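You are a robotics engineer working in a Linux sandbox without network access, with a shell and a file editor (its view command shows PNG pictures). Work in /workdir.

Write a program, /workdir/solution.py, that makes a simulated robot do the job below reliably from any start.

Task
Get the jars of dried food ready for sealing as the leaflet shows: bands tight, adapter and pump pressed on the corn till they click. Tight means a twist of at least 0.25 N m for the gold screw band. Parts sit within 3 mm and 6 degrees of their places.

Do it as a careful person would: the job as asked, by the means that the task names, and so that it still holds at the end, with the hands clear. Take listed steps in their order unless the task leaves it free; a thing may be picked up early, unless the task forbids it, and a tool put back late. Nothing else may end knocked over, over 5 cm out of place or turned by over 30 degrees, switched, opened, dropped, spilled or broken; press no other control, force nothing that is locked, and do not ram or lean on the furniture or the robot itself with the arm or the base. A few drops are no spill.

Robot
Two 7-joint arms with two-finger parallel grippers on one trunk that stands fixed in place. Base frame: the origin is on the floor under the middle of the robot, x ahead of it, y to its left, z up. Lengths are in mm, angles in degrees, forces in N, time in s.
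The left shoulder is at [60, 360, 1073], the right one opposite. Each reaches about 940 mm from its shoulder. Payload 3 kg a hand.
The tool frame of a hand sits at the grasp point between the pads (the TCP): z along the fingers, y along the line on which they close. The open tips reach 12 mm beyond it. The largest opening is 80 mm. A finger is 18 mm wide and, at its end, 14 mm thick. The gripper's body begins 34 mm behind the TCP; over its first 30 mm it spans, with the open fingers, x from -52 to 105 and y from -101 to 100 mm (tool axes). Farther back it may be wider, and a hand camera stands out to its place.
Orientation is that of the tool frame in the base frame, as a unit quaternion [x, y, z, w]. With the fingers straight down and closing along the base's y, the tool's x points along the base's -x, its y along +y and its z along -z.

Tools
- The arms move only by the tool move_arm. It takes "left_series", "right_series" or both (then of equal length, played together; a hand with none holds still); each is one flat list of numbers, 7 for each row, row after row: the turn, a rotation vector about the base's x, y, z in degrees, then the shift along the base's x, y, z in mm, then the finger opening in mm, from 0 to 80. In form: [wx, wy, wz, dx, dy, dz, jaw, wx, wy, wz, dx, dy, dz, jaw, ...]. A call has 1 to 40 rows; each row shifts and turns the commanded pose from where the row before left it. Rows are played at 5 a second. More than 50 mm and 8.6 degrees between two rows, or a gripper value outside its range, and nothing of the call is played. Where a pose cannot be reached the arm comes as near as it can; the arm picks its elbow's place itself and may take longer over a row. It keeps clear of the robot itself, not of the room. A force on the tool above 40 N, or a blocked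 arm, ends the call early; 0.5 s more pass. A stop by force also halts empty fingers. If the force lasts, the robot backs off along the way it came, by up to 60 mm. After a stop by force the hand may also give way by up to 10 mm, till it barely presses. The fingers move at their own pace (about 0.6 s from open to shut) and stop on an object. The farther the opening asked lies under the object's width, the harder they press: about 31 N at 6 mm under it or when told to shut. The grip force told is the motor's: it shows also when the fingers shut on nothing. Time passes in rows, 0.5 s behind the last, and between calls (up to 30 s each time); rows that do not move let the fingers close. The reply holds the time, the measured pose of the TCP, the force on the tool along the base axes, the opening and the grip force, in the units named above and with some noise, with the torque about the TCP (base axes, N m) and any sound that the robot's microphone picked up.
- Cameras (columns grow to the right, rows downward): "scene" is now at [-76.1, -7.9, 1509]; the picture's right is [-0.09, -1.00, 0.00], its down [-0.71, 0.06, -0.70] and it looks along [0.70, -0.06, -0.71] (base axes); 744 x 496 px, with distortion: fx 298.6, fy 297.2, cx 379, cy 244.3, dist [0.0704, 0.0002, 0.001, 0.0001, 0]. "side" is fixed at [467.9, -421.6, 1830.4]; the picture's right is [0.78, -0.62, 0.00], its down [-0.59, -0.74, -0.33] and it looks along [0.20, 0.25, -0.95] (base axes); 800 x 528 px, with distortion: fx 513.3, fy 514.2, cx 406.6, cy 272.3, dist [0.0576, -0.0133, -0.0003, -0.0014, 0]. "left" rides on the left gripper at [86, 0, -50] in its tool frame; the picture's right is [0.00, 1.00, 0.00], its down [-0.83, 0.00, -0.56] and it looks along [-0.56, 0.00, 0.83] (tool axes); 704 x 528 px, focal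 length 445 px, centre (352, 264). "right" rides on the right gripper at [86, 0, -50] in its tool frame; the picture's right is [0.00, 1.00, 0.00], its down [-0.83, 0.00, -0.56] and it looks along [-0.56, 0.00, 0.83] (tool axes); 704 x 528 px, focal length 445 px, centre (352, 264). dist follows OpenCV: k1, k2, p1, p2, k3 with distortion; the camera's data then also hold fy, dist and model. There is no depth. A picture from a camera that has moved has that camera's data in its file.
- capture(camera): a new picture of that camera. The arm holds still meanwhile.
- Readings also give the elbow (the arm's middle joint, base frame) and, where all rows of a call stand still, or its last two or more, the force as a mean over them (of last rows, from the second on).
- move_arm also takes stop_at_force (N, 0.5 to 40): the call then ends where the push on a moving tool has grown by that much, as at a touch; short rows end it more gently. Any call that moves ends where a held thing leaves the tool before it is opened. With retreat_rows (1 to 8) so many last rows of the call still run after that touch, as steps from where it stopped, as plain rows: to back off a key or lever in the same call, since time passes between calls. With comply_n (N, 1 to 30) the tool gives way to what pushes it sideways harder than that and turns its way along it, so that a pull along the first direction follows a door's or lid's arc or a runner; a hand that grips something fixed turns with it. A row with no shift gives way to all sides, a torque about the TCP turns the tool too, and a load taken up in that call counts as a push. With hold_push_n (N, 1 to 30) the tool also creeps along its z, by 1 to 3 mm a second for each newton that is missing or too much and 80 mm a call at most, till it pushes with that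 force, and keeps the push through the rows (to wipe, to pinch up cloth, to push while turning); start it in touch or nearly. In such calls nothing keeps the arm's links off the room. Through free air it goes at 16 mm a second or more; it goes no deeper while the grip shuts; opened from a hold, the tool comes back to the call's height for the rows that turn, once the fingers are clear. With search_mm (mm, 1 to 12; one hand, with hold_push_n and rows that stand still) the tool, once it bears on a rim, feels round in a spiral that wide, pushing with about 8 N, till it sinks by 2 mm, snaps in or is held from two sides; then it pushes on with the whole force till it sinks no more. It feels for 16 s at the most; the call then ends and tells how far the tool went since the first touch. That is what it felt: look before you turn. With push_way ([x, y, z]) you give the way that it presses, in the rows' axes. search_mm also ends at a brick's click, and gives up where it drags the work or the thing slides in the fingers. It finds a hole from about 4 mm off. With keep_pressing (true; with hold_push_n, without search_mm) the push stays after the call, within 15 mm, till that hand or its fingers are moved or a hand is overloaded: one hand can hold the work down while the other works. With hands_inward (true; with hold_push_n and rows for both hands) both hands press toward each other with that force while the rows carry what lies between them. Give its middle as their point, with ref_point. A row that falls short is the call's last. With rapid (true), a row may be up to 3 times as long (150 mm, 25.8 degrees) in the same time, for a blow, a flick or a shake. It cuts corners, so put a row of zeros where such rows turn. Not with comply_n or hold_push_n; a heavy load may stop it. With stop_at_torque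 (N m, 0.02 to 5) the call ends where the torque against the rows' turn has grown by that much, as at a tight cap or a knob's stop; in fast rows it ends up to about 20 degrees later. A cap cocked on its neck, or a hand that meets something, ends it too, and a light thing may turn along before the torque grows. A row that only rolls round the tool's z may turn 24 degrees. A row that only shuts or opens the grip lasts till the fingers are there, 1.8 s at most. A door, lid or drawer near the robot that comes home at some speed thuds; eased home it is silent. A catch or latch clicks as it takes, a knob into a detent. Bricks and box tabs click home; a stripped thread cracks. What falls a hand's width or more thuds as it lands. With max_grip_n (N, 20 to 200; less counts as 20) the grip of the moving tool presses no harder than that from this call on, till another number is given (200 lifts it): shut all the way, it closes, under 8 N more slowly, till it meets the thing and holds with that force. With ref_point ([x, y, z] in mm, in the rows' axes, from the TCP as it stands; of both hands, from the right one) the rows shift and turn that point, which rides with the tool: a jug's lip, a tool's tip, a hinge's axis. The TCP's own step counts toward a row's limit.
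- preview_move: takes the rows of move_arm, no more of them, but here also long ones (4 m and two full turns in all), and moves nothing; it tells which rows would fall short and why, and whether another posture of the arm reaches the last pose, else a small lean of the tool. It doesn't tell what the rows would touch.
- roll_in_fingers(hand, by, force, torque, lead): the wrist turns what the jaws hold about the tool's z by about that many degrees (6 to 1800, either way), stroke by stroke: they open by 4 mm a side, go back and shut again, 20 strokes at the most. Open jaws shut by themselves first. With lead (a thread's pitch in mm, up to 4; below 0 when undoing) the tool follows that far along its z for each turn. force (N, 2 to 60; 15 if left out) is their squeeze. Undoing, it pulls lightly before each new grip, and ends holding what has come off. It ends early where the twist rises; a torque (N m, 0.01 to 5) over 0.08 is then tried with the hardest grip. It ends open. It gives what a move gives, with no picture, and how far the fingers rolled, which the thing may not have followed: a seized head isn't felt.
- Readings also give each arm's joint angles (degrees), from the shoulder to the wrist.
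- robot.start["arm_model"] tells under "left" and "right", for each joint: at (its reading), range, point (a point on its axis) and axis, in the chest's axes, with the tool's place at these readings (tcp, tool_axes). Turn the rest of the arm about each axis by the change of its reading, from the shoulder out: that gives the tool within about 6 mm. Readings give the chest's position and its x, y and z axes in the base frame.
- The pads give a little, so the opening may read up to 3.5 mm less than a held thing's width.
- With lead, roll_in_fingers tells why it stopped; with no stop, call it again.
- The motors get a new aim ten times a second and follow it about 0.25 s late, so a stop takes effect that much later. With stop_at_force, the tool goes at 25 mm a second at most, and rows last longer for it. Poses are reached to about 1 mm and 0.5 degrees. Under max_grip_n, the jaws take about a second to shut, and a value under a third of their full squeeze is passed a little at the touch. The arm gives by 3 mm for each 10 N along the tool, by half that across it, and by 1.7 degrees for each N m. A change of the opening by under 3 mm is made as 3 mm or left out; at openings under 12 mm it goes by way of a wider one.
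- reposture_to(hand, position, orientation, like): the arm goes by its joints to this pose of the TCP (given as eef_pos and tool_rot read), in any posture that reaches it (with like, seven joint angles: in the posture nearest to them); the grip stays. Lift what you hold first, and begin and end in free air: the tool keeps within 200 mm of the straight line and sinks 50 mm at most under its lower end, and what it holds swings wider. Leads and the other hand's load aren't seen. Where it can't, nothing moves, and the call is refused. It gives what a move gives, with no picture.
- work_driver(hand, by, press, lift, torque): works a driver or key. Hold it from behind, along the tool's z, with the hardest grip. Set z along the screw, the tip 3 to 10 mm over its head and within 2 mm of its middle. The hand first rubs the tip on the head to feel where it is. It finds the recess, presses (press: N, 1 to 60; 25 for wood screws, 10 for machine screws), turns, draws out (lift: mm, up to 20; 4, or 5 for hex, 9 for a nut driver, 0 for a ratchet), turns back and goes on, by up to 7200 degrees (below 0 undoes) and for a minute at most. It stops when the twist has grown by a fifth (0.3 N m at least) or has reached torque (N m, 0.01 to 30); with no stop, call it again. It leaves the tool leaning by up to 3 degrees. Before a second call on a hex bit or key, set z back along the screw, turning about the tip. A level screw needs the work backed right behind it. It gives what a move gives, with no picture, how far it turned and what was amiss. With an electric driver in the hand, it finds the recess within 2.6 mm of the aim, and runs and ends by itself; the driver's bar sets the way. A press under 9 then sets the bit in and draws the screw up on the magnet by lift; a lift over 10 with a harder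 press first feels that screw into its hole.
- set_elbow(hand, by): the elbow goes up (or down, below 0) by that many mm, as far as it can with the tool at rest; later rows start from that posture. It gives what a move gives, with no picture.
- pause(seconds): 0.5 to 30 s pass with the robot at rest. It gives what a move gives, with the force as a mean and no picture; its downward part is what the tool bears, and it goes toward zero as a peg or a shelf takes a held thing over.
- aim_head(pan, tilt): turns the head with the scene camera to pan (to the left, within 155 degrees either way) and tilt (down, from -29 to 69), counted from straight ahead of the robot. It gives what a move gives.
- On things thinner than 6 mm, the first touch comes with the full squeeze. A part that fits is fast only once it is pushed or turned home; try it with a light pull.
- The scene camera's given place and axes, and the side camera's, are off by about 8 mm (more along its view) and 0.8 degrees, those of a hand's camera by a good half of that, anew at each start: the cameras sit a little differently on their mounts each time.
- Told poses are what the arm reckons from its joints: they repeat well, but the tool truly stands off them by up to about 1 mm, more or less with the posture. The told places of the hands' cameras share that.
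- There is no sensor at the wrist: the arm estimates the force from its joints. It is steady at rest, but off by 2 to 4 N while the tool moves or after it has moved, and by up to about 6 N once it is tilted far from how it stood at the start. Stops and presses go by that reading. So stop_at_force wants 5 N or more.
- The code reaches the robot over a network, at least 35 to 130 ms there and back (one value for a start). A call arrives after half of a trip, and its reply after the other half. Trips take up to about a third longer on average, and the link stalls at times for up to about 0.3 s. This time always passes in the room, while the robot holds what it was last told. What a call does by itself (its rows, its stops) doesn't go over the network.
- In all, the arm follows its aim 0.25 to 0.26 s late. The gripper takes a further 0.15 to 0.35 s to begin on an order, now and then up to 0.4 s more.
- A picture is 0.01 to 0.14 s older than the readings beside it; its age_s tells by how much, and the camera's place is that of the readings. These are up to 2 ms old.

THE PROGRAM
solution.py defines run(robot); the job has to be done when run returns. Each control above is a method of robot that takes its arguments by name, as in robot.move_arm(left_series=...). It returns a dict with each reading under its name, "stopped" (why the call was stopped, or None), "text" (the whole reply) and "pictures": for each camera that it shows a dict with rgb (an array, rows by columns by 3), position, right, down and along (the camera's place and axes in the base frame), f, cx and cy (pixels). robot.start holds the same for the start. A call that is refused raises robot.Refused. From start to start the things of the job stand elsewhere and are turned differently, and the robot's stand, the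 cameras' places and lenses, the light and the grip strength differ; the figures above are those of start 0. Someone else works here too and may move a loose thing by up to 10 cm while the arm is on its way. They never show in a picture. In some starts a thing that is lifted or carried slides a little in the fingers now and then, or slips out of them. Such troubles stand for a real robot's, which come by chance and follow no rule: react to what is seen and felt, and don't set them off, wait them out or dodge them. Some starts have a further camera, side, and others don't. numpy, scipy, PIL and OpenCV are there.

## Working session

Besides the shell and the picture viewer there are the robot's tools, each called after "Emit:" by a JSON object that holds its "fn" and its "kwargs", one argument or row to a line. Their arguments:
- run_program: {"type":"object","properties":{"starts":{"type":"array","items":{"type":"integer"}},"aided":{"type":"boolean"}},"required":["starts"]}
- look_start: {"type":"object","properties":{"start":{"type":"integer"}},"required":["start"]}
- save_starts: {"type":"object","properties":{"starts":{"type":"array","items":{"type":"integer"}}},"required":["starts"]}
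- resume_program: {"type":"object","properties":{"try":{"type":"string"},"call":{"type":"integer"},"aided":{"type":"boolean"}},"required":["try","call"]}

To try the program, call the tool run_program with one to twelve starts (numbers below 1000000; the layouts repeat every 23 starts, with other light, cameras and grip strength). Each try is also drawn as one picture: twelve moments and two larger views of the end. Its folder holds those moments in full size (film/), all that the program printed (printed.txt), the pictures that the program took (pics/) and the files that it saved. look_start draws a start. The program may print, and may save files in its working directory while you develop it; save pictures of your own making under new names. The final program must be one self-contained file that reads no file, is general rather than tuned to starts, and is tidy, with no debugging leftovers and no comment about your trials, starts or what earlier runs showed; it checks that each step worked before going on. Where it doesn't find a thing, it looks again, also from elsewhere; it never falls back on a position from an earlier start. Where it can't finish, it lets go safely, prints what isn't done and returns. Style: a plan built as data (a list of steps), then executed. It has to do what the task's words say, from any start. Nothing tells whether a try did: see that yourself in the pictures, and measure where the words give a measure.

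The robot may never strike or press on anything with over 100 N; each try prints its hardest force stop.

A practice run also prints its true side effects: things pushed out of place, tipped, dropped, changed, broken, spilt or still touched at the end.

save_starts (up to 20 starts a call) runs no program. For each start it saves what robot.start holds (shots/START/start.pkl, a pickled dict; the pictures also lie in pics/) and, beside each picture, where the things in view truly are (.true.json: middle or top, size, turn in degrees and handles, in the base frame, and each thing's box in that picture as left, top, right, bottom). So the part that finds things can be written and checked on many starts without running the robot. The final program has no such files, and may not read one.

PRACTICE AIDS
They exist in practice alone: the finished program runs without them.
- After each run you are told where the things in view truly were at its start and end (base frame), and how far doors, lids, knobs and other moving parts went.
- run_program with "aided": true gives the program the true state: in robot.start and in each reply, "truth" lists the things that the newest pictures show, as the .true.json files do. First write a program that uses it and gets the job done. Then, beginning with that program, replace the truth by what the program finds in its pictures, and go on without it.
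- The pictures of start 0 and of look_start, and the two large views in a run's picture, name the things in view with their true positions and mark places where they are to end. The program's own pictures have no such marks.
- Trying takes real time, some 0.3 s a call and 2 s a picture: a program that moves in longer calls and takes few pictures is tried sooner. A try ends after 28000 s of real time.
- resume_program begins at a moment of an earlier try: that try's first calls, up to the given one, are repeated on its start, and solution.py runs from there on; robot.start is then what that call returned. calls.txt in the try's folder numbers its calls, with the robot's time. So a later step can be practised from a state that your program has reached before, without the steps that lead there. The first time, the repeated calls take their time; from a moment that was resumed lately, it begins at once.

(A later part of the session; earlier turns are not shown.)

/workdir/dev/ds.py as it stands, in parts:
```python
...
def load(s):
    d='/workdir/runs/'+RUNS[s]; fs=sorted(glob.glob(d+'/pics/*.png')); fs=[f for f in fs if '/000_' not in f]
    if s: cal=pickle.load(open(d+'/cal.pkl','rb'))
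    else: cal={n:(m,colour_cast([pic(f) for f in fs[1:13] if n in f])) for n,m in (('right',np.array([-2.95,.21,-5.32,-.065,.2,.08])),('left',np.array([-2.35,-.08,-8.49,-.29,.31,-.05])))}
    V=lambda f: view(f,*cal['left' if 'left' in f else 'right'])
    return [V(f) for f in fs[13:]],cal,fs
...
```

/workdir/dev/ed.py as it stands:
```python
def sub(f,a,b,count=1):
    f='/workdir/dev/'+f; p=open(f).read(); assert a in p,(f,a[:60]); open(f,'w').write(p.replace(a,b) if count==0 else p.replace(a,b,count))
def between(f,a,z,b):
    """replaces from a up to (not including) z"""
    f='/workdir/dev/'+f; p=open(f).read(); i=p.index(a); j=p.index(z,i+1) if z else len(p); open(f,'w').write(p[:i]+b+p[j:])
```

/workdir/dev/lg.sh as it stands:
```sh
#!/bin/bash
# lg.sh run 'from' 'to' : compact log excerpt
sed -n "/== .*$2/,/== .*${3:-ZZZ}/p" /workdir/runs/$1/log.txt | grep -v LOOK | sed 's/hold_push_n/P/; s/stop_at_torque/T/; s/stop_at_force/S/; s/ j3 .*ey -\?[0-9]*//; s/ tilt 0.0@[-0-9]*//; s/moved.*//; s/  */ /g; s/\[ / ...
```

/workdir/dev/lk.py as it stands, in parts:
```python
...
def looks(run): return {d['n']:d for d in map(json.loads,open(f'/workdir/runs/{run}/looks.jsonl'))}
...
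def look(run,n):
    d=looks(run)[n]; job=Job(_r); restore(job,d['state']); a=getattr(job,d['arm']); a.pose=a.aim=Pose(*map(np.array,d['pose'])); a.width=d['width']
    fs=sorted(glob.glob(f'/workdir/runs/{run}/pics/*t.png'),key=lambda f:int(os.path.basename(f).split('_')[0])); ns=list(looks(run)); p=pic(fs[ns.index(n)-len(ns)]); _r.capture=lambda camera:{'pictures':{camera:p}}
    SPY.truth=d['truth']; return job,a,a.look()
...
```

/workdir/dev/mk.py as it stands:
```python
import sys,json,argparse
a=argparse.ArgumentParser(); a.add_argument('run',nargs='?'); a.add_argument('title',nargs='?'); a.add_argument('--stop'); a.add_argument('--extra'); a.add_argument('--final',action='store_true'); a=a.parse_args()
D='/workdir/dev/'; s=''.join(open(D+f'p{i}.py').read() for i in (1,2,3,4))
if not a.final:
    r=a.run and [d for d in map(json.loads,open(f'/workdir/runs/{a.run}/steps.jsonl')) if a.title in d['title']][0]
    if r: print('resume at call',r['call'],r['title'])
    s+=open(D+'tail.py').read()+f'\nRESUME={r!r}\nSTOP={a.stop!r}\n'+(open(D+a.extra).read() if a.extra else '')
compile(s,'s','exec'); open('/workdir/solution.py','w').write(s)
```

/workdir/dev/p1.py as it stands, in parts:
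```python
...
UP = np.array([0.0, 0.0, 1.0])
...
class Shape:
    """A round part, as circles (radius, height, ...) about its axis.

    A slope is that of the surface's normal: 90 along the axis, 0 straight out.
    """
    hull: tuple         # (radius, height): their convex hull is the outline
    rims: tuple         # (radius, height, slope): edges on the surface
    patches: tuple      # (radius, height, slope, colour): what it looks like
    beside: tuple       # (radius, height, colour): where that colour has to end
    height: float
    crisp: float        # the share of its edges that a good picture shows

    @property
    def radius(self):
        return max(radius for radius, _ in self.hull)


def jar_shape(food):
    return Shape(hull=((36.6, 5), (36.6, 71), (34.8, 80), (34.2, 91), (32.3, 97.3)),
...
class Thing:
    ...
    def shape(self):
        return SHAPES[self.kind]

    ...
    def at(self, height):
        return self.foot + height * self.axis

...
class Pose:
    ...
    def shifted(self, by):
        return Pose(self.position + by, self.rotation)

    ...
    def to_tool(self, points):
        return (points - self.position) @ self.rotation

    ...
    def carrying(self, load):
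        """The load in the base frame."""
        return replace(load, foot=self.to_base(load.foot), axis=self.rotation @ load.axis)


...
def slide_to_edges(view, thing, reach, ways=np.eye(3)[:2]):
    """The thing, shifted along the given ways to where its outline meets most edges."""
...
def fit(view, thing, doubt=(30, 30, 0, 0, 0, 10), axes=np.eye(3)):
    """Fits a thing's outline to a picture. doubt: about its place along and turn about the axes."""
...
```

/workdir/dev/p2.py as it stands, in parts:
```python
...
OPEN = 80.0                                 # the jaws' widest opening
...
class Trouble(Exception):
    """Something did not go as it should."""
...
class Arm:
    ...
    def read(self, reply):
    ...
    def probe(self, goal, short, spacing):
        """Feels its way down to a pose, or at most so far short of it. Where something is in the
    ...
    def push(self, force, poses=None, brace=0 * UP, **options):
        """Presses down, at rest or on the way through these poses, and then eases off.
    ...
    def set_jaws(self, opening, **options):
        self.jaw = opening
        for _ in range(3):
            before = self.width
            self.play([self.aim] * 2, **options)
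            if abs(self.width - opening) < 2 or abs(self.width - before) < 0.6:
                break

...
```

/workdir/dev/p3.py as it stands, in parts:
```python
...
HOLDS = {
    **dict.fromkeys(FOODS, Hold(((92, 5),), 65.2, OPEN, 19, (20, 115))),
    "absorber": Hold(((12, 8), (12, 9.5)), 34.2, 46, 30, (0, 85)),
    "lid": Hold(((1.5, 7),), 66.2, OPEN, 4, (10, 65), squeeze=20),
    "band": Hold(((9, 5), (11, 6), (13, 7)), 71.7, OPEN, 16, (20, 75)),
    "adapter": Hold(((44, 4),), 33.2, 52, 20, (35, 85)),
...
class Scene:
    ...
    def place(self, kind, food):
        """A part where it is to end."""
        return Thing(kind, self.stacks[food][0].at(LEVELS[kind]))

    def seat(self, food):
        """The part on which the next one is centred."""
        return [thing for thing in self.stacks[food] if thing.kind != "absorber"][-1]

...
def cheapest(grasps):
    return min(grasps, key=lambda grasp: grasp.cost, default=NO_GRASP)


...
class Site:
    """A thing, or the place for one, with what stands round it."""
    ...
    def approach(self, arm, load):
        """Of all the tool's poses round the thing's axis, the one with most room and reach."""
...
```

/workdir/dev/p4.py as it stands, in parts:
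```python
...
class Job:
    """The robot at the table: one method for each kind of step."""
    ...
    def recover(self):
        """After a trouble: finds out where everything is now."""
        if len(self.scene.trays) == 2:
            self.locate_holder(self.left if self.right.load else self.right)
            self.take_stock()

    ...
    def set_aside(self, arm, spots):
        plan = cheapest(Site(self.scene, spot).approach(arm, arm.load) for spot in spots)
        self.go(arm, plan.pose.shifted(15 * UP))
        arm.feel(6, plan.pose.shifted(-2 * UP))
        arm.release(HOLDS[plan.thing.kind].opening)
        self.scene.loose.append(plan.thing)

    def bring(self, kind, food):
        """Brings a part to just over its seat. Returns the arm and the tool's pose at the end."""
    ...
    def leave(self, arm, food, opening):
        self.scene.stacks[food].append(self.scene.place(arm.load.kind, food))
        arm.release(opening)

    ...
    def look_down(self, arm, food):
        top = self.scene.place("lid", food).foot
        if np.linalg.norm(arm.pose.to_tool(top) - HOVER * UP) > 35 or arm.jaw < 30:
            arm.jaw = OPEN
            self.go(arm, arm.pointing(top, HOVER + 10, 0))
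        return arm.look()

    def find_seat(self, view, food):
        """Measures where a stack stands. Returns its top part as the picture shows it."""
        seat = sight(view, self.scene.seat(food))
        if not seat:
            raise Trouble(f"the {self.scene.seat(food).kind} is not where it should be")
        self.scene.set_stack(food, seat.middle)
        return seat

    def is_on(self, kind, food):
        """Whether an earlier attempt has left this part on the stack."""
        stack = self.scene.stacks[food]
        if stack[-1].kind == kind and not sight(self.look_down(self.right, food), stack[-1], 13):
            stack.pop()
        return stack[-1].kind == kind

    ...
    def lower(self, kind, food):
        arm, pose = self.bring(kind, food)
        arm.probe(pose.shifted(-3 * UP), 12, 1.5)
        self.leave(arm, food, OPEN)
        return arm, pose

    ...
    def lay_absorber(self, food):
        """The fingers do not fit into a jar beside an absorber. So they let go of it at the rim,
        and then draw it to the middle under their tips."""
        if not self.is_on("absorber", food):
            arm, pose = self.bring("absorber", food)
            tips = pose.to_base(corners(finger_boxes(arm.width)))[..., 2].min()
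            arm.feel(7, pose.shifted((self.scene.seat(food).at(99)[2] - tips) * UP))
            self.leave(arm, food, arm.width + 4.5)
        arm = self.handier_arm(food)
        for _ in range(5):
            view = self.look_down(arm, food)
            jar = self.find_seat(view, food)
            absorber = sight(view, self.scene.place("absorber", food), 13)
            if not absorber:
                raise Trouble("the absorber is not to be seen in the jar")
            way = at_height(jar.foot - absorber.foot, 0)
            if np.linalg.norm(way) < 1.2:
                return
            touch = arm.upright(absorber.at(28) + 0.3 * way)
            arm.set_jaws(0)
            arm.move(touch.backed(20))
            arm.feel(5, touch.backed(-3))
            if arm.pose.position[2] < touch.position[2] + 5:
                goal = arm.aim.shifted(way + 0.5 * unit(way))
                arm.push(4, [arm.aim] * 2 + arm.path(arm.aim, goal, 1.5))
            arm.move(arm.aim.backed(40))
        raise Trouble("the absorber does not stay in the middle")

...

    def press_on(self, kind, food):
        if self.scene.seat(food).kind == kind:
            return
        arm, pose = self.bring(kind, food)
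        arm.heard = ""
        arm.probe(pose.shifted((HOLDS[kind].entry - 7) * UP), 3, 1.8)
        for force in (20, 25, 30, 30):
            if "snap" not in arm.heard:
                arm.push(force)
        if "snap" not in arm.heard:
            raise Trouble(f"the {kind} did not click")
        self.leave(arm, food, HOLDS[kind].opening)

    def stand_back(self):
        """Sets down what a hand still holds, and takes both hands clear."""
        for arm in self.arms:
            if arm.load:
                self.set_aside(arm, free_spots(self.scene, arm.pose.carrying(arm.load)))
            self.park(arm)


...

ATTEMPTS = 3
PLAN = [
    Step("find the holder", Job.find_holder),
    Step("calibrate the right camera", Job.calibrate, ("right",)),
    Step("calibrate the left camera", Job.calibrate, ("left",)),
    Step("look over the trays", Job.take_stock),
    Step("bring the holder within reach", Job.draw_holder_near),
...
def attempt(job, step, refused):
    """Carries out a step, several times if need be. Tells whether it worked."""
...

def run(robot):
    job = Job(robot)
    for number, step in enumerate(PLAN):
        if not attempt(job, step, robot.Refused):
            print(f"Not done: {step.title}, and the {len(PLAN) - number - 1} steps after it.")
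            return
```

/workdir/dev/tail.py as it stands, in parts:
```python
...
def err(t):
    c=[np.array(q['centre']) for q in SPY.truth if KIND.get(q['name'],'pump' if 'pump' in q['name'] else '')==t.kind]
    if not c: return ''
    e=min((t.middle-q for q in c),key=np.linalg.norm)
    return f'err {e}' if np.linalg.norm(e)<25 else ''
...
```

```bash
cd /workdir/dev; cat lk.py; grep -n "TROUBLE" /workdir/runs/029_start7/log.txt; grep -B14 "does not go down" /workdir/runs/029_start7/log.txt | cut -c1-170 | head -40
```

```text
"""replays the looks of a run offline"""
import json,glob,sys,time,os
exec(''.join(open(f'/workdir/dev/p{i}.py').read() for i in (1,2,3,4)))
np.set_printoptions(precision=1,suppress=True,linewidth=170)
_t=open('/workdir/dev/tail.py').read(); exec(_t[_t.index('KIND='):_t.index('class Spy')]); exec(_t[_t.index('def T2'):_t.index('def hook')])
class O: pass
SPY=O()
def pic(f):
    d=json.load(open(f[:-4]+'.json')); d={k:(np.array(v) if isinstance(v,list) else v) for k,v in d.items()}; d['rgb']=cv2.imread(f)[:,:,::-1].copy(); return d
def looks(run): return {d['n']:d for d in map(json.loads,open(f'/workdir/runs/{run}/looks.jsonl'))}
import pickle; _r=O(); _r.start=pickle.load(open('/workdir/shots/0/start.pkl','rb')); _r.start['pictures']={k:{'rgb':np.full((9,9,3),99,np.uint8)} for k in ('left','right')}
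def look(run,n):
    d=looks(run)[n]; job=Job(_r); restore(job,d['state']); a=getattr(job,d['arm']); a.pose=a.aim=Pose(*map(np.array,d['pose'])); a.width=d['width']
    fs=sorted(glob.glob(f'/workdir/runs/{run}/pics/*t.png'),key=lambda f:int(os.path.basename(f).split('_')[0])); ns=list(looks(run)); p=pic(fs[ns.index(n)-len(ns)]); _r.capture=lambda camera:{'pictures':{camera:p}}
    SPY.truth=d['truth']; return job,a,a.look()
def true(kind,near):
    c=min((np.array(q['centre']) for q in SPY.truth if KIND.get(q['name'],'pump' if 'pump' in q['name'] else '')==kind),key=lambda c:np.linalg.norm(c-near))
    return Thing(kind,c-SHAPES[kind].height/2*UP)
def draw(v,things=(),im=None,col=(255,0,255)):
    im=v.rgb[:,:,::-1].copy() if im is None else im
    for t in things:
        for p in v.project(outline(v,t)[0] if isinstance(t,Thing) else t.skin()): cv2.circle(im,(int(round(p[0])),int(round(p[1]))),1,col,-1)
    return im
def tile(ims,cols,sc=1,out='/workdir/dev/a.png'):
    ims=[cv2.resize(i,None,fx=sc,fy=sc,interpolation=cv2.INTER_AREA if sc<1 else cv2.INTER_CUBIC) for i in ims]
    while len(ims)%cols: ims.append(ims[0]*0)
    cv2.imwrite(out,np.vstack([np.hstack(ims[i:i+cols]) for i in range(0,len(ims),cols)]))
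85:   !! TROUBLE the jaws shut to 0 mm instead of 65 mm
148:   !! TROUBLE the corn does not go down to its seat
== stand the corn in the holder (call 97)
   grasp 9 ('left', array([656.6, 213.3, 793.4]), 'lean 0 roll 59')
 #98 252s l move13 [656.9 213.5 905.8] F [-2  0  1] Tz 0.07 w 79.7 j3 7 ey 325 
 #99 LOOK left
   sight corn [655.9 213.6 793.4] tilt 0.0@-164 e0.82 c0.66 err [-0.1 -0.4  0.4] moved [-0.7  0.3 -0. ]
 #100 256s l move15 stop_at_force=8 [655.8 213.6 841.8] F [-3  2  1] Tz 0.04 w 79.7 j3 6 ey 319 
 #101 258s l move2 max_grip_n=200 [655.8 213.7 841.8] F [-3  2  0] Tz -0.01 w 65.1 j3 6 ey 319 
 #102 259s l move2 max_grip_n=200 [655.8 213.6 841.8] F [-2  2  0] Tz 0.01 w 65.1 j3 6 ey 319 
 #103 263s l move17 [ 634.1 -101.9  970.7] F [-2  1 -2] Tz 0.26 w 64.5 j3 22 ey 227 
 #104 LOOK left
   load [-0.3 -0.   4.8] pitch -0.6 corn [ 634.3 -101.8  922.9] tilt 0.6@-104 e0.58 c0.44 err [0.3 0.2 7.9]
   sight corn ring [632.4 -83.  768.3] tilt 0.0@105 e0.99 c0.96  moved [ 1.1 -1.1  0. ]
 #105 265s l move5 [632.2 -83.2 881. ] F [-3  1 -2] Tz 0.04 w 64.5 j3 21 ey 231 
 #106 266s l move7 stop_at_force=7 [632.5 -82.8 873.5] F [-2  1 -3] Tz 0.12 w 64.5 j3 21 ey 230 row 4 (left): TOUCH as was asked; the commande
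   !! TROUBLE the corn does not go down to its seat
```

```bash
cd /workdir/dev; cat > t1.py <<'E'
exec(open('lk.py').read())
import itertools
for run in ('029_start7','029_start5','029_start1','029_start22'):
  for n,d in looks(run).items():
    if not d['state']['arms'][d['arm']]['load']: continue
    job,a,v=look(run,n); axes,thing=a.pose.rotation,a.pose.carrying(a.load)
    D=(3,0.2,3,0.3,4,0)
    g=[thing, slide_to_edges(v,thing,5,axes.T[[0,2]]), slide_to_edges(v,replace(thing,foot=thing.foot-8*UP),5,axes.T[[0,2]])]
    r=[fit(v,x,D,axes) for x in g]
    if max(x.edges for x in r[1:])>r[0].edges+0.05 or r[0].edges<0.62: print(run[-7:],n,thing.kind,' | '.join(f'{x.edges:.2f} {err(x)}' for x in r))
E
python t1.py
```

```text
_start7 92 peas 0.68 err [ 0.5 -1.3  0. ] | 0.54 err [-0.6  3.9 -4.9] | 0.73 err [  0.9  -4.7 -11.2]
_start7 104 corn 0.58 err [0.3 0.2 7.9] | 0.57 err [-0.6  5.   2.9] | 0.81 err [ 0.6 -1.   0. ]
_start7 120 corn 0.47 err [-0.1  0.7  8.4] | 0.55 err [-0.4  2.3  2.4] | 0.69 err [ 0.5 -2.  -0.7]
_start7 196 absorber 0.99 err [ 1.7 -1.5 -0.9] | 1.00 err [ 1.8 -1.6 -1. ] | 1.09 err [ 2.  -1.8 -1.2]
_start7 216 absorber 0.71 err [ 1.2  0.8 -0.4] | 1.03 err [1.9 1.3 0.1] | 0.46 err [ 2.6  1.9 -3.8]
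_start7 282 band 0.54 err [-0.3  1.8  0.7] | 0.96 err [-0.2  2.  -0.6] | 0.96 err [-0.1  2.  -0.6]
_start7 357 band 0.67 err [0.2 2.6 0.3] | 0.76 err [-0.2  2.   0.5] | 0.57 err [ 1.5  4.1 -0.7]
_start7 407 pump 0.17  | 0.46  | 0.45 
_start5 77 corn 0.71 err [0.5 0.1 0.4] | 0.80 err [ 0.6 -0.4 -0.8] | 0.74 err [  1.   -3.4 -11.5]
_start5 89 carrots 0.60 err [ 0.4 -0.1  0.1] | 0.67 err [ 1.6 -1.4 -4.8] | 0.78 err [  1.8  -1.8 -11.3]
_start5 141 absorber 0.96 err [0.6 0.2 0.9] | 1.03 err [ 1.6 -1.1 -1.2] | 1.03 err [ 1.7 -1.2 -1.3]
_start5 193 absorber 0.81 err [0.1 0.5 1.7] | 1.03 err [ 1.5 -1.3 -1.2] | 1.00 err [ 1.6 -1.4 -1.2]
_start5 214 lid 0.48 err [-0.8 -0.6  0.3] | 0.80 err [-0.1  0.2  0.2] | 0.35 err [ 0.5  0.6 -7.6]
_start5 337 band 0.56 err [0.5 0.  0.2] | 0.75 err [ 0.6 -0.1 -0.8] | 0.45 err [  0.7   0.3 -12.3]
_start1 153 beets 0.73 err [-1.6  1.1 -1.1] | 0.74 err [-4.6  3.7 -5. ] | 0.81 err [ -2.5   1.9 -15.1]
_start1 165 absorber 1.06 err [-2.2 -2.4 -1.4] | 1.12 err [-2.3 -2.5 -1.6] | 1.12 err [-2.5 -2.8 -1.8]
_start1 185 absorber 0.98 err [-1.7 -2.7 -1.5] | 1.01 err [-1.8 -2.9 -1.7] | 1.05 err [-1.9 -3.1 -1.9]
_start1 251 lid 0.32 err [0.6 0.9 1. ] | 0.78 err [ 0.6  0.3 -0. ] | 0.71 err [ 1.2  1.6 -0.2]
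_start1 264 lid 0.65 err [1.3 1.8 0.8] | 0.73 err [0.7 0.6 1. ] | 0.36 err [-1.5 -3.1 -1.6]
_start1 290 lid 0.40 err [0.1 0.8 2.3] | 0.73 err [-0.   0.3  0.6] | 0.60 err [0.9 1.7 0.3]
_start1 401 adapter 0.37  | 0.82  | 0.65 
_start1 419 pump 0.20  | 0.60  | 0.49 
start22 104 corn 0.49 err [ 0.2 -0.7  1.1] | 0.70 err [ 0.3 -0.9 -0.5] | 0.63 err [  2.6  -2.1 -12.2]
start22 117 carrots 0.48 err [-0.9  0.3  2.5] | 0.65 err [-0.3  1.  -0.4] | 0.58 err [ 1.6  4.4 -9.3]
start22 130 beets 0.49 err [-1.1 -2.1  7.8] | 0.60 err [-0.4 -1.2  0.9] | 0.66 err [-1.1 -2.  -0.1]
start22 253 lid 0.62 err [ 1.  -0.3  1. ] | 0.62 err [ 1.1 -0.2  1. ] | 0.22 err [-2.1 -3.9 -1.1]
start22 266 lid 0.34 err [-0.2  0.2  0.1] | 0.57 err [0.3 0.5 0.5] | 0.22 err [-0.2  0.1 -5.3]
start22 312 band 0.17 err [-0.4  0.6 -2.6] | 0.51 err [ 0.9  2.1 -1.2] | 0.22 err [ 0.8  2.  -6.1]
```

```bash
cd /workdir/dev; cat > e1.py <<'E'
from ed import *
sub('p3.py','66.2, OPEN, 4, (10, 65)','66.2, OPEN, 8, (10, 65)')
sub('p4.py','arm.probe(pose.shifted(-3 * UP), 12, 1.5)','arm.probe(pose.shifted(-3 * UP), 3 + 0.75 * HOLDS[kind].entry, 1.5)')
sub('p4.py','''        top = self.scene.place("lid", food).foot
        if np.linalg.norm(arm.pose.to_tool(top)''','''        top = self.scene.seat(food).top
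        if np.linalg.norm(arm.pose.to_tool(top)''')
sub('p1.py','''    @property
    def score(self):''','''    @property
    def top(self):
        return self.at(self.shape.height)

    @property
    def score(self):''')
sub('p4.py','''        for _ in range(5):
            view = self.look_down(arm, food)''','''        for tolerance in (0.9, 0.9, 1.1, 1.4, 1.8, 2.2):
            view = self.look_down(arm, food)''')
sub('p4.py','np.linalg.norm(way) < 1.2','np.linalg.norm(way) < tolerance')
between('p4.py','    def press_on','    def stand_back','''    def press_on(self, kind, food):
        if self.is_on(kind, food):
            return
        arm, pose = self.bring(kind, food)
        arm.heard = ""
        arm.probe(pose.shifted((HOLDS[kind].entry - 7) * UP), 3, 1.8)
        for force in (20, 25, 30, 30):
            if "snap" not in arm.heard:
                arm.push(force)
        if "snap" not in arm.heard:
            raise Trouble(f"the {kind} did not click")
        self.leave(arm, food, HOLDS[kind].opening)
        self.find_seat(arm.look(), food)

''')
sub('p4.py','''        """After a trouble: finds out where everything is now."""
''','''        """After a trouble: lets go of what is not to be carried, and finds everything anew."""
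        for arm in self.arms:
            if not arm.load and arm.jaw == 0:
                arm.set_jaws(min(arm.width + 15, OPEN))
''')
sub('p4.py','''        plan = cheapest(Site(self.scene, spot).approach(arm, arm.load) for spot in spots)
''','''        plan = cheapest(Site(self.scene, spot).approach(arm, arm.load) for spot in spots)
        if not plan.arm:
            raise Trouble(f"there is no room to set the {arm.load.kind} down")
''')
sub('p4.py','ATTEMPTS = 3','ATTEMPTS = 5')
between('p4.py','def run(robot)',None,'''def run(robot):
    job = Job(robot)
    for number, step in enumerate(PLAN):
        if not attempt(job, step, robot.Refused):
            attempt(job, PLAN[-1], robot.Refused)
            print("Not done: " + "; ".join(undone.title for undone in PLAN[number:-1] or [step]))
            return
    print("The jars are ready for sealing.")
''')
E
python e1.py; python mk.py
```

```text
(no output)
```

Emit:
{"fn": "run_program", "kwargs": {
  "starts": [2,3,4,6,8,10],
  "aided": true
}}

```text
start 2: the program ran to its end; ended at 404 s after 155 calls; force stops 0; side effects: none; picture: runs/033_start2/film.png
truly, at the start (base frame, mm): jar holder middle [730.0, -65.0, 758.0], turned -90.0 degrees; jar of dried corn middle [591.0, 135.0, 793.0], turned -90.0 degrees; oxygen absorber middle [578.0, 361.0, 752.0], turned 66.0 degrees; gold jar lid middle [566.0, -280.0, 758.0], turned -86.0 degrees; jar of dried peas middle [591.0, 235.0, 793.0], turned -90.0 degrees; oxygen absorber middle [664.0, 313.0, 752.0], turned 104.0 degrees; gold jar lid middle [573.0, -380.0, 758.0], turned -86.0 degrees; jar of dried carrots middle [706.0, 123.0, 793.0], turned 17.0 degrees; oxygen absorber middle [769.0, 353.0, 752.0], turned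 14.0 degrees; gold jar lid middle [670.0, -273.0, 758.0], turned -86.0 degrees; jar of dried beets middle [695.0, 235.0, 793.0], turned -90.0 degrees; oxygen absorber middle [837.0, 313.0, 752.0], turned 28.0 degrees; gold jar lid middle [677.0, -373.0, 758.0], turned -86.0 degrees; gold screw band middle [580.0, -480.0, 753.0], turned -86.0 degrees; gold screw band middle [684.0, -472.0, 753.0], turned -86.0 degrees; gold screw band middle [799.0, -463.0, 753.0], turned 1.0 degrees
truly, at the end (base frame, mm): jar holder middle [701.0, -64.0, 758.0], turned -91.0 degrees; jar of dried corn middle [647.0, -120.0, 808.0], turned -120.0 degrees; oxygen absorber middle [578.0, 361.0, 752.0], turned 66.0 degrees; gold jar lid middle [566.0, -280.0, 758.0], turned -86.0 degrees; jar of dried peas middle [648.0, -6.0, 808.0], turned -120.0 degrees; oxygen absorber middle [664.0, 313.0, 752.0], turned 104.0 degrees; gold jar lid middle [573.0, -380.0, 758.0], turned -86.0 degrees; jar of dried carrots middle [606.0, 166.0, 793.0], turned -3.0 degrees; oxygen absorber middle [769.0, 353.0, 752.0], turned 14.0 degrees; gold jar lid middle [670.0, -273.0, 758.0], turned -86.0 degrees; jar of dried beets middle [695.0, 235.0, 793.0], turned -90.0 degrees; oxygen absorber middle [837.0, 313.0, 752.0], turned 28.0 degrees; gold jar lid middle [677.0, -373.0, 758.0], turned -86.0 degrees; gold screw band middle [580.0, -480.0, 753.0], turned -86.0 degrees; gold screw band middle [684.0, -472.0, 753.0], turned -86.0 degrees; gold screw band middle [799.0, -463.0, 753.0], turned 1.0 degrees
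stand the carrots in the holder: the fingers met something on their way in
stand the carrots in the holder: the left arm fell short
stand the carrots in the holder: the left arm fell short
stand the carrots in the holder: the left arm fell short
stand the carrots in the holder: the left arm fell short
Not done: stand the carrots in the holder; stand the beets in the holder; lay an absorber on the peas; lay an absorber on the corn; lay an absorber on the carrots; lay an absorber on the beets; lay a lid on the peas; lay a lid on the corn; lay a lid on the carrots; lay a lid on the beets; screw a band on the peas; screw a band on the carrots; screw a band on the beets; press the adapter on the corn; press the pump into the adapter

start 3: the program ran to its end; ended at 986 s after 497 calls; force stops 0; side effects: none; picture: runs/033_start3/film.png
truly, at the start (base frame, mm): jar holder middle [709.0, -174.0, 758.0], turned -84.0 degrees; jar of dried corn middle [591.0, 35.0, 793.0], turned -90.0 degrees; oxygen absorber middle [510.0, 120.0, 748.0], turned -62.0 degrees; gold jar lid middle [592.0, -371.0, 758.0], turned -92.0 degrees; jar of dried peas middle [591.0, 135.0, 793.0], turned -90.0 degrees; oxygen absorber middle [579.0, 224.0, 752.0], turned -93.0 degrees; gold jar lid middle [589.0, -471.0, 758.0], turned -92.0 degrees; jar of dried carrots middle [695.0, 35.0, 793.0], turned -90.0 degrees; oxygen absorber middle [720.0, 240.0, 752.0], turned -90.0 degrees; gold jar lid middle [696.0, -374.0, 758.0], turned -92.0 degrees; jar of dried beets middle [695.0, 135.0, 793.0], turned -90.0 degrees; oxygen absorber middle [820.0, 221.0, 752.0], turned 59.0 degrees; gold jar lid middle [693.0, -474.0, 758.0], turned -92.0 degrees; gold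 screw band middle [586.0, -571.0, 753.0], turned -92.0 degrees; gold screw band middle [690.0, -574.0, 753.0], turned -92.0 degrees; gold screw band middle [803.0, -533.0, 753.0], turned -167.0 degrees
truly, at the end (base frame, mm): jar holder middle [630.0, -160.0, 758.0], turned -84.0 degrees; jar of dried corn middle [582.0, -223.0, 808.0], turned -142.0 degrees; oxygen absorber middle [697.0, -212.0, 835.0], turned 66.0 degrees; gold jar lid middle [697.0, -212.0, 857.0], turned -168.0 degrees; jar of dried peas middle [571.0, -109.0, 808.0], turned -155.0 degrees; oxygen absorber middle [582.0, -223.0, 835.0], turned 156.0 degrees; gold jar lid middle [582.0, -224.0, 857.0], turned -72.0 degrees; jar of dried carrots middle [685.0, -97.0, 808.0], turned 67.0 degrees; oxygen absorber middle [571.0, -109.0, 835.0], turned -155.0 degrees; gold jar lid middle [685.0, -97.0, 857.0], turned 61.0 degrees; jar of dried beets middle [697.0, -212.0, 808.0], turned 100.0 degrees; oxygen absorber middle [685.0, -98.0, 835.0], turned -104.0 degrees; gold jar lid middle [571.0, -109.0, 857.0], turned -108.0 degrees; gold screw band middle [697.0, -212.0, 852.0], turned -32.0 degrees; gold screw band middle [685.0, -97.0, 852.0], turned -156.0 degrees; gold screw band middle [571.0, -109.0, 852.0], turned -58.0 degrees
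screw a band on the peas: the band does not go down to its seat
screw a band on the carrots: the fingers met something on their way in
The jars are ready for sealing.

start 4: the program ran to its end; ended at 1081 s after 497 calls; force stops 1, the hardest at 40 N; side effects: none; picture: runs/033_start4/film.png
truly, at the start (base frame, mm): jar holder middle [698.0, -13.0, 758.0], turned 176.0 degrees; jar of dried corn middle [570.0, 188.0, 793.0], turned -93.0 degrees; oxygen absorber middle [580.0, 390.0, 752.0], turned -90.0 degrees; gold jar lid middle [588.0, -217.0, 758.0], turned -93.0 degrees; jar of dried peas middle [591.0, 285.0, 793.0], turned -90.0 degrees; oxygen absorber middle [650.0, 390.0, 752.0], turned -90.0 degrees; gold jar lid middle [582.0, -317.0, 758.0], turned -93.0 degrees; jar of dried carrots middle [695.0, 185.0, 793.0], turned -90.0 degrees; oxygen absorber middle [778.0, 304.0, 752.0], turned -131.0 degrees; gold jar lid middle [692.0, -223.0, 758.0], turned -93.0 degrees; jar of dried beets middle [695.0, 285.0, 793.0], turned -90.0 degrees; oxygen absorber middle [837.0, 382.0, 752.0], turned 126.0 degrees; gold jar lid middle [686.0, -323.0, 758.0], turned -93.0 degrees; gold screw band middle [576.0, -417.0, 753.0], turned -93.0 degrees; gold screw band middle [680.0, -423.0, 753.0], turned -93.0 degrees; gold screw band middle [791.0, -422.0, 753.0], turned 42.0 degrees
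truly, at the end (base frame, mm): jar holder middle [678.0, -17.0, 758.0], turned 176.0 degrees; jar of dried corn middle [625.0, 41.0, 808.0], turned -112.0 degrees; oxygen absorber middle [731.0, -81.0, 835.0], turned 129.0 degrees; gold jar lid middle [616.0, -73.0, 857.0], turned 175.0 degrees; jar of dried peas middle [739.0, 33.0, 808.0], turned -101.0 degrees; oxygen absorber middle [625.0, 40.0, 835.0], turned -81.0 degrees; gold jar lid middle [625.0, 40.0, 857.0], turned -85.0 degrees; jar of dried carrots middle [730.0, -81.0, 808.0], turned -123.0 degrees; oxygen absorber middle [736.0, 31.0, 835.0], turned 160.0 degrees; gold jar lid middle [731.0, -81.0, 857.0], turned 172.0 degrees; jar of dried beets middle [616.0, -73.0, 808.0], turned -173.0 degrees; oxygen absorber middle [616.0, -73.0, 835.0], turned -7.0 degrees; gold jar lid middle [739.0, 33.0, 857.0], turned 176.0 degrees; gold screw band middle [616.0, -73.0, 852.0], turned -102.0 degrees; gold screw band middle [739.0, 33.0, 852.0], turned -109.0 degrees; gold screw band middle [730.0, -81.0, 852.0], turned -176.0 degrees
stand the corn in the holder: the jaws shut to 0 mm instead of 65 mm
press the pump into the adapter: the pump is out of reach
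press the pump into the adapter: the pump is out of reach
press the pump into the adapter: the pump is out of reach
press the pump into the adapter: the pump is out of reach
press the pump into the adapter: the pump is out of reach
Not done: press the pump into the adapter

start 6: the program ran to its end; ended at 787 s after 405 calls; force stops 0; side effects: none; picture: runs/033_start6/film.png
truly, at the start (base frame, mm): jar holder middle [711.0, -22.0, 758.0], turned -93.0 degrees; jar of dried corn middle [540.0, 198.0, 793.0], turned -92.0 degrees; oxygen absorber middle [509.0, 412.0, 752.0], turned 157.0 degrees; gold jar lid middle [541.0, -225.0, 758.0], turned -90.0 degrees; jar of dried peas middle [544.0, 298.0, 793.0], turned -92.0 degrees; oxygen absorber middle [604.0, 388.0, 752.0], turned -105.0 degrees; gold jar lid middle [541.0, -325.0, 758.0], turned -90.0 degrees; jar of dried carrots middle [644.0, 194.0, 793.0], turned -92.0 degrees; oxygen absorber middle [677.0, 398.0, 752.0], turned -92.0 degrees; gold jar lid middle [645.0, -225.0, 758.0], turned -90.0 degrees; jar of dried beets middle [648.0, 294.0, 793.0], turned -92.0 degrees; oxygen absorber middle [747.0, 395.0, 752.0], turned -92.0 degrees; gold jar lid middle [645.0, -325.0, 758.0], turned -90.0 degrees; gold screw band middle [541.0, -425.0, 753.0], turned -90.0 degrees; gold screw band middle [645.0, -425.0, 753.0], turned -90.0 degrees; gold screw band middle [749.0, -425.0, 753.0], turned -90.0 degrees
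truly, at the end (base frame, mm): jar holder middle [684.0, -32.0, 758.0], turned -93.0 degrees; jar of dried corn middle [627.0, -88.0, 808.0], turned -162.0 degrees; oxygen absorber middle [739.0, -93.0, 835.0], turned -104.0 degrees; gold jar lid middle [741.0, -93.0, 857.0], turned 176.0 degrees; jar of dried peas middle [633.0, 27.0, 808.0], turned -139.0 degrees; oxygen absorber middle [634.0, 27.0, 835.0], turned -142.0 degrees; gold jar lid middle [747.0, 22.0, 857.0], turned -101.0 degrees; jar of dried carrots middle [748.0, 22.0, 808.0], turned -95.0 degrees; oxygen absorber middle [627.0, -88.0, 835.0], turned -83.0 degrees; gold jar lid middle [627.0, -88.0, 857.0], turned -110.0 degrees; jar of dried beets middle [741.0, -92.0, 808.0], turned -164.0 degrees; oxygen absorber middle [748.0, 22.0, 835.0], turned -85.0 degrees; gold jar lid middle [634.0, 27.0, 857.0], turned -128.0 degrees; gold screw band middle [748.0, 22.0, 852.0], turned -38.0 degrees; gold screw band middle [633.0, 27.0, 852.0], turned -53.0 degrees; gold screw band middle [741.0, -92.0, 852.0], turned -98.0 degrees
The jars are ready for sealing.

start 8: the program ran to its end; ended at 1025 s after 469 calls; force stops 0; side effects: none; picture: runs/033_start8/film.png
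truly, at the start (base frame, mm): jar holder middle [693.0, -29.0, 758.0], turned -92.0 degrees; jar of dried corn middle [541.0, 185.0, 793.0], turned -90.0 degrees; oxygen absorber middle [526.0, 411.0, 752.0], turned -61.0 degrees; gold jar lid middle [521.0, -227.0, 758.0], turned -89.0 degrees; jar of dried peas middle [541.0, 285.0, 793.0], turned -90.0 degrees; oxygen absorber middle [617.0, 404.0, 752.0], turned -12.0 degrees; gold jar lid middle [522.0, -327.0, 758.0], turned -89.0 degrees; jar of dried carrots middle [645.0, 185.0, 793.0], turned -90.0 degrees; oxygen absorber middle [676.0, 370.0, 752.0], turned 167.0 degrees; gold jar lid middle [625.0, -226.0, 758.0], turned -89.0 degrees; jar of dried beets middle [645.0, 285.0, 793.0], turned -90.0 degrees; oxygen absorber middle [771.0, 380.0, 752.0], turned -63.0 degrees; gold jar lid middle [626.0, -326.0, 758.0], turned -89.0 degrees; gold screw band middle [523.0, -427.0, 753.0], turned -89.0 degrees; gold screw band middle [627.0, -426.0, 753.0], turned -89.0 degrees; gold screw band middle [715.0, -387.0, 753.0], turned -83.0 degrees
truly, at the end (base frame, mm): jar holder middle [679.0, -23.0, 758.0], turned -92.0 degrees; jar of dried corn middle [623.0, -79.0, 808.0], turned -158.0 degrees; oxygen absorber middle [735.0, -84.0, 835.0], turned 158.0 degrees; gold jar lid middle [736.0, -83.0, 857.0], turned -113.0 degrees; jar of dried peas middle [628.0, 37.0, 808.0], turned -133.0 degrees; oxygen absorber middle [623.0, -78.0, 835.0], turned 29.0 degrees; gold jar lid middle [743.0, 31.0, 857.0], turned -115.0 degrees; jar of dried carrots middle [743.0, 31.0, 808.0], turned -100.0 degrees; oxygen absorber middle [627.0, 36.0, 835.0], turned 139.0 degrees; gold jar lid middle [623.0,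 -78.0, 857.0], turned -159.0 degrees; jar of dried beets middle [736.0, -83.0, 808.0], turned -113.0 degrees; oxygen absorber middle [744.0, 31.0, 835.0], turned -143.0 degrees; gold jar lid middle [628.0, 37.0, 857.0], turned -110.0 degrees; gold screw band middle [736.0, -83.0, 852.0], turned -39.0 degrees; gold screw band middle [743.0, 31.0, 852.0], turned -56.0 degrees; gold screw band middle [628.0, 37.0, 852.0], turned -10.0 degrees
bring the holder within reach: the jaws shut to 0 mm instead of 42 mm
press the pump into the adapter: the pump is out of reach
press the pump into the adapter: the pump is out of reach
press the pump into the adapter: the pump is out of reach
press the pump into the adapter: the pump is out of reach
press the pump into the adapter: the pump is out of reach
Not done: press the pump into the adapter

start 10: the program ran to its end; ended at 854 s after 442 calls; force stops 0; side effects: none; picture: runs/033_start10/film.png
truly, at the start (base frame, mm): jar holder middle [765.0, -159.0, 758.0], turned -89.0 degrees; jar of dried corn middle [643.0, 39.0, 793.0], turned -88.0 degrees; oxygen absorber middle [594.0, 262.0, 752.0], turned -60.0 degrees; gold jar lid middle [634.0, -361.0, 758.0], turned -93.0 degrees; jar of dried peas middle [639.0, 139.0, 793.0], turned -88.0 degrees; oxygen absorber middle [694.0, 246.0, 752.0], turned -88.0 degrees; gold jar lid middle [629.0, -461.0, 758.0], turned -93.0 degrees; jar of dried carrots middle [747.0, 43.0, 793.0], turned -88.0 degrees; oxygen absorber middle [782.0, 276.0, 752.0], turned -103.0 degrees; gold jar lid middle [738.0, -366.0, 758.0], turned -93.0 degrees; jar of dried beets middle [743.0, 143.0, 793.0], turned -88.0 degrees; oxygen absorber middle [869.0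, 187.0, 752.0], turned -59.0 degrees; gold jar lid middle [733.0, -466.0, 758.0], turned -93.0 degrees; gold screw band middle [624.0, -561.0, 753.0], turned -93.0 degrees; gold screw band middle [728.0, -566.0, 753.0], turned -93.0 degrees; gold screw band middle [832.0, -571.0, 753.0], turned -93.0 degrees
truly, at the end (base frame, mm): jar holder middle [647.0, -142.0, 758.0], turned -90.0 degrees; jar of dried corn middle [592.0, -201.0, 808.0], turned -37.0 degrees; oxygen absorber middle [709.0, -200.0, 835.0], turned 54.0 degrees; gold jar lid middle [708.0, -199.0, 857.0], turned -125.0 degrees; jar of dried peas middle [593.0, -85.0, 808.0], turned -150.0 degrees; oxygen absorber middle [594.0, -84.0, 835.0], turned -83.0 degrees; gold jar lid middle [592.0, -201.0, 857.0], turned -78.0 degrees; jar of dried carrots middle [707.0, -86.0, 808.0], turned -79.0 degrees; oxygen absorber middle [590.0, -200.0, 835.0], turned -143.0 degrees; gold jar lid middle [707.0, -86.0, 857.0], turned -173.0 degrees; jar of dried beets middle [708.0, -199.0, 808.0], turned 98.0 degrees; oxygen absorber middle [706.0, -86.0, 835.0], turned 179.0 degrees; gold jar lid middle [593.0, -85.0, 857.0], turned -106.0 degrees; gold screw band middle [707.0, -86.0, 852.0], turned -39.0 degrees; gold screw band middle [593.0, -85.0, 852.0], turned -43.0 degrees; gold screw band middle [708.0, -199.0, 852.0], turned -45.0 degrees
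lay an absorber on the beets: the absorber is no longer where it was
The jars are ready for sealing.
```

```bash
cd /workdir/runs; ls 033_start2; cd ../dev; ./lg.sh 033_start2 'stand the carrots' | head -60
```

```text
calls.txt
film
film.png
log.txt
looks.jsonl
pics
printed.txt
solution.py
steps.jsonl
== stand the carrots in the holder (call 80)
 grasp 18 ('left', ([707. , 124.1, 793.4]), 'lean 0 roll -5')
 #81 188s l move10 [706.3 124.5 906.9] F [-1 -1 -2] Tz -0.02 w 79.9 
 sight carrots [706.8 122.9 793.4] e0.97 c0.68 err [0.8 -0.1 0.4] 
 #83 192s l move15 S=8 [706.6 123.1 854.1] F [0 0 -2] Tz -0.09 w 79.9 row 14 (left): TOUCH as was asked; the command
 !! TROUBLE the fingers met something on their way in
 #84 195s l move12 [529.5 375.1 1040.5] F [1 -2 -2] Tz -0.01 w 79.9 
 #85 199s r move19 [708.9 -73. 1051.9] F [-2 -1 2] Tz 0.16 w 64.0 
 holder [704. -64. 759.] 358 0.7
 sight peas [647. -4.7 808. ] e0.97 c0.74 err [-1. 1.3 -0. ] 
 sight corn [646.5 -120. 808. ] e1.02 c0.92 err [-0.5 -0. 0. ] 
 sight carrots ring [762.6 -7.4 768.2] e1.05 c1.00 
 sight beets ring [761.4 -122.4 768.3] e1.11 c1.00 
 holder_under [704.4 -63.6 759. ] -0.8 4
 #87 204s r move19 [530.2 -504.8 1039.7] F [0 0 1] Tz -0.01 w 64.0 
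 #88 209s l move20 [720.2 138.9 1040.1] F [0 2 -1] Tz -0.05 w 79.9 
 #90 213s l move17 [644.2 244.3 1039.9] F [0 0 -3] Tz -0.11 w 79.9 
 #92 217s l move17 [754.7 312.1 1040.1] F [-2 -1 -1] Tz 0.06 w 79.9 
 #94 219s l move7 [612.1 236. 1033.4] F [-1 0 -2] Tz -0.06 w 79.9 
 survey left False stan1.2 abso1.2 abso1.1 beet1.2 pump1.0[824.4 242.9 764.6]@118 carr1.1 abso1.1 abso1.1
 #96 229s l move14 [529.6 376.6 1040.6] F [1 0 -3] Tz -0.01 w 79.9 
 #97 234s r move20 [738.1 -267. 1040.1] F [0 -2 2] Tz 0.03 w 64.0 
 #99 238s r move16 [641.1 -353.8 1040. ] F [2 0 2] Tz 0.05 w 64.0 
 #101 242s r move17 [738.8 -441.4 1039.4] F [-1 2 0] Tz 0.16 w 64.0 
 #103 244s r move7 [610.2 -362.6 1032.8] F [0 -1 3] Tz 0.04 w 64.0 
 survey right False lid1.1 lid1.1 lid1.1 adap1.1 band1.0 lid1.1 band1.0 band1.0
 grasp 18 ('left', ([643.7, 138.2, 793.4]), 'lean 0 roll -14')
 #105 254s r move14 [529.8 -502.3 1040.2] F [-1 0 2] Tz 0.07 w 64.0 
 #106 257s l move11 [643.1 137.2 906. ] F [0 2 -2] Tz -0.05 w 79.9 
 sight carrots [643.6 137. 793.4] e0.95 c0.68 err [0.6 0. 0.4] 
 #108 261s l move15 S=8 [643. 137.3 842.3] F [0 1 0] Tz 0.07 w 79.9 
 #109 263s l move2 max_grip_n=200 [643. 137.3 842.3] F [0 1 0] Tz 0.08 w 65.1 
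 #110 264s l move2 max_grip_n=200 [642.9 137.3 842.3] F [-1 1 -1] Tz 0.08 w 65.1 
 #111 267s l move11 [769.1 -11.2 970.9] F [0 0 -4] Tz -0.01 w 65.1 
 !! TROUBLE the left arm fell short
 #112 271s l move16 [529.5 376.4 1038.8] F [1 1 -4] Tz 0.01 w 65.1 
 #113 276s r move19 [708.4 -71. 1051.9] F [-1 -1 2] Tz 0.20 w 64.0 
 holder [704. -64. 759.] 358 0.69
 sight peas [646.9 -4.9 808. ] e0.99 c0.80 err [-1.1 1.1 -0. ] 
 sight corn [646.4 -120.3 808. ] e1.05 c0.93 err [-0.6 -0.3 0. ] 
 sight carrots ring [762.5 -7.6 768.3] e1.05 c1.00 
 sight beets ring [761.4 -122.5 768.3] e1.11 c1.00 
 holder_under [704.3 -63.8 759. ] -0.8 4
 #115 284s r move34 [737.1 -265.8 1039.4] F [2 0 1] Tz 0.25 w 64.0 
 #117 288s r move17 [643. -355.4 1038.9] F [0 -2 2] Tz 0.07 w 64.0 
 #119 292s r move17 [738.4 -440.6 1040.1] F [-1 0 0] Tz 0.07 w 64.0 
 #121 294s r move7 [610.2 -362.4 1033.6] F [2 0 1] Tz 0.08 w 64.0 
 survey right False lid1.1 lid1.1 lid1.1 adap1.1 band1.0 lid1.1 band1.0 band1.0
 #123 305s r move14 [529.7 -502.8 1040.7] F [0 1 2] Tz 0.09 w 64.0 
 #124 309s l move16 [769.8 -8.5 971.8] F [1 0 -5] Tz -0.03 w 65.1 
 !! TROUBLE the left arm fell short
 #125 313s l move16 [529.8 376.7 1041.2] F [0 0 -3] Tz -0.06 w 65.1 
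 #126 318s r move19 [707.9 -71. 1052.2] F [1 -1 0] Tz 0.15 w 64.0 
 holder [704. -64. 759.] 358 0.7
 sight peas [647.3 -4.8 808. ] e0.99 c0.76 err [-0.7 1.2 -0. ] 
 sight corn [646.7 -120.3 808. ] e1.01 c0.93 err [-0.3 -0.3 0. ] 
 sight carrots ring [762.7 -7.5 768.3] e1.04 c1.00 
 sight beets ring [761.6 -122.4 768.3] e1.11 c1.00 
 holder_under [704.6 -63.7 759. ] -0.8 4
 #128 326s r move34 [737.3 -266.7 1039.7] F [0 0 1] Tz 0.00 w 64.0 
```

```bash
cd /workdir/dev; ./lg.sh 033_start4 'press the pump' | grep -v ' move' | head -24; grep -B6 -A3 'above 40\|force on the tool' /workdir/runs/033_start4/log.txt | cut -c1-170; echo;  ./lg.sh 033_start8 'press the pump' | grep -v ' move' | head -24
```

```text
== press the pump into the adapter (call 415)
 grasp inf None
 grasp 98 ('left', ([634. , 234.8, 764.6]), 'lean 35 roll 85')
 grasp inf None
 grasp 98 ('right', ([628.7, -270.1, 764.6]), 'lean 55 roll -79')
 grasp inf None
 !! TROUBLE the pump is out of reach
 holder [676. -20. 759.] 266 0.26
 sight band [738.3 33.1 851.5] e0.90 c0.11 err [-0.7 0.1 -0.5] 
 sight adapter [623.9 40.9 864.7] e0.96 c1.00 
 sight band [728.2 -79.9 851.5] e0.70 c0.77 err [-1.8 1.1 -0.5] 
 sight band [615.6 -73.2 851.5] e0.86 c0.10 err [-0.4 -0.2 -0.5] 
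 holder_under [676.5 -19.8 759. ] -94.2 4
 survey left False stan1.2 pump1.2[952.7 311.2 760.2]@88
 survey right False 
 grasp inf None
 grasp 98 ('left', ([634. , 234.8, 764.6]), 'lean 35 roll 85')
 grasp inf None
 grasp 98 ('right', ([628.7, -270.1, 764.6]), 'lean 55 roll -79')
 grasp inf None
 !! TROUBLE the pump is out of reach
 holder [676. -20. 759.] 266 0.26
 sight band [738.1 32.6 851.5] e0.92 c0.11 err [-0.9 -0.4 -0.5] 
 sight adapter [623.6 40.5 864.7] e1.02 c1.00 
 #379 LOOK right
   sight band [615.4 -72.6 851.5] tilt 0.0@43 e0.77 c0.11 err [ 0.4  0.4 -0.5] moved [-1.2 -1.  -0. ]
 #380 766s r move8 [616.8 -71.5 920.8] F [-1  0  1] Tz -0.13 w 80.0 j3 7 ey -279 
 #381 770s r move15 stop_at_force=8 [617.4 -71.6 856.2] F [-2  0  1] Tz 0.13 w 80.0 j3 7 ey -268 
 #382 772s r move2 max_grip_n=200 [617.2 -71.7 856.5] F [-2 -1  0] Tz 0.01 w 72.0 j3 6 ey -268 
 #383 773s r move2 max_grip_n=200 [617.2 -71.7 856.5] F [-2 -1  0] Tz 0.04 w 72.0 j3 6 ey -268 
 #384 775s r move32 hold_push_n=24 stop_at_torque=0.75 [617.6 -70.6 854.4] F [-4 -2  3] Tz 0.00 w 72.0 j3 7 ey -269 row 8 (right): the force on the tool passed it
 #385 776s r move2 [617.6 -70.6 854.4] F [-1 -1  0] Tz -0.01 w 80.0 j3 7 ey -269 
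 #386 777s r move4 [617.7 -70.3 919.2] F [-2  0  0] Tz 0.15 w 80.0 j3 8 ey -280 
   twist ('beets', 60, 24, 10) -0.01

== press the pump into the adapter (call 386)
 grasp inf None
 grasp 100 ('left', ([586. , 235.8, 764.6]), 'lean 45 roll 85')
 grasp inf None
 grasp 97 ('right', ([566. , -274.2, 764.6]), 'lean 45 roll -81')
 grasp inf None
 !! TROUBLE the pump is out of reach
 holder [684. -24. 759.] 358 0.27
 sight band [628.4 37. 851.5] e0.88 c0.11 err [0.4 0. -0.5] 
 sight adapter [622.3 -77.9 864.7] e1.06 c0.92 
 sight band [743.1 31.4 851.5] e0.88 c0.11 err [0.1 0.4 -0.5] 
 sight band [737.7 -82.9 843.4] tilt 6.2@-95 e0.89 c0.49 err [1.7 0.1 -8.6] 
 holder_under [682.9 -22.8 759. ] -2.6 4
 survey left False stan1.1 pump1.1[927.5 240.3 760.2]@85
 survey right False abso0.8
 grasp inf None
 grasp 100 ('left', ([586. , 235.8, 764.6]), 'lean 45 roll 85')
 grasp inf None
 grasp 101 ('right', ([546. , -264.2, 764.6]), 'lean 35 roll -55')
 grasp inf None
 !! TROUBLE the pump is out of reach
 holder [684. -24. 759.] 358 0.28
 sight band [628.5 36.7 851.5] e0.80 c0.11 err [0.5 -0.3 -0.5] 
 sight adapter [622.3 -78. 864.7] e1.08 c0.92 
```

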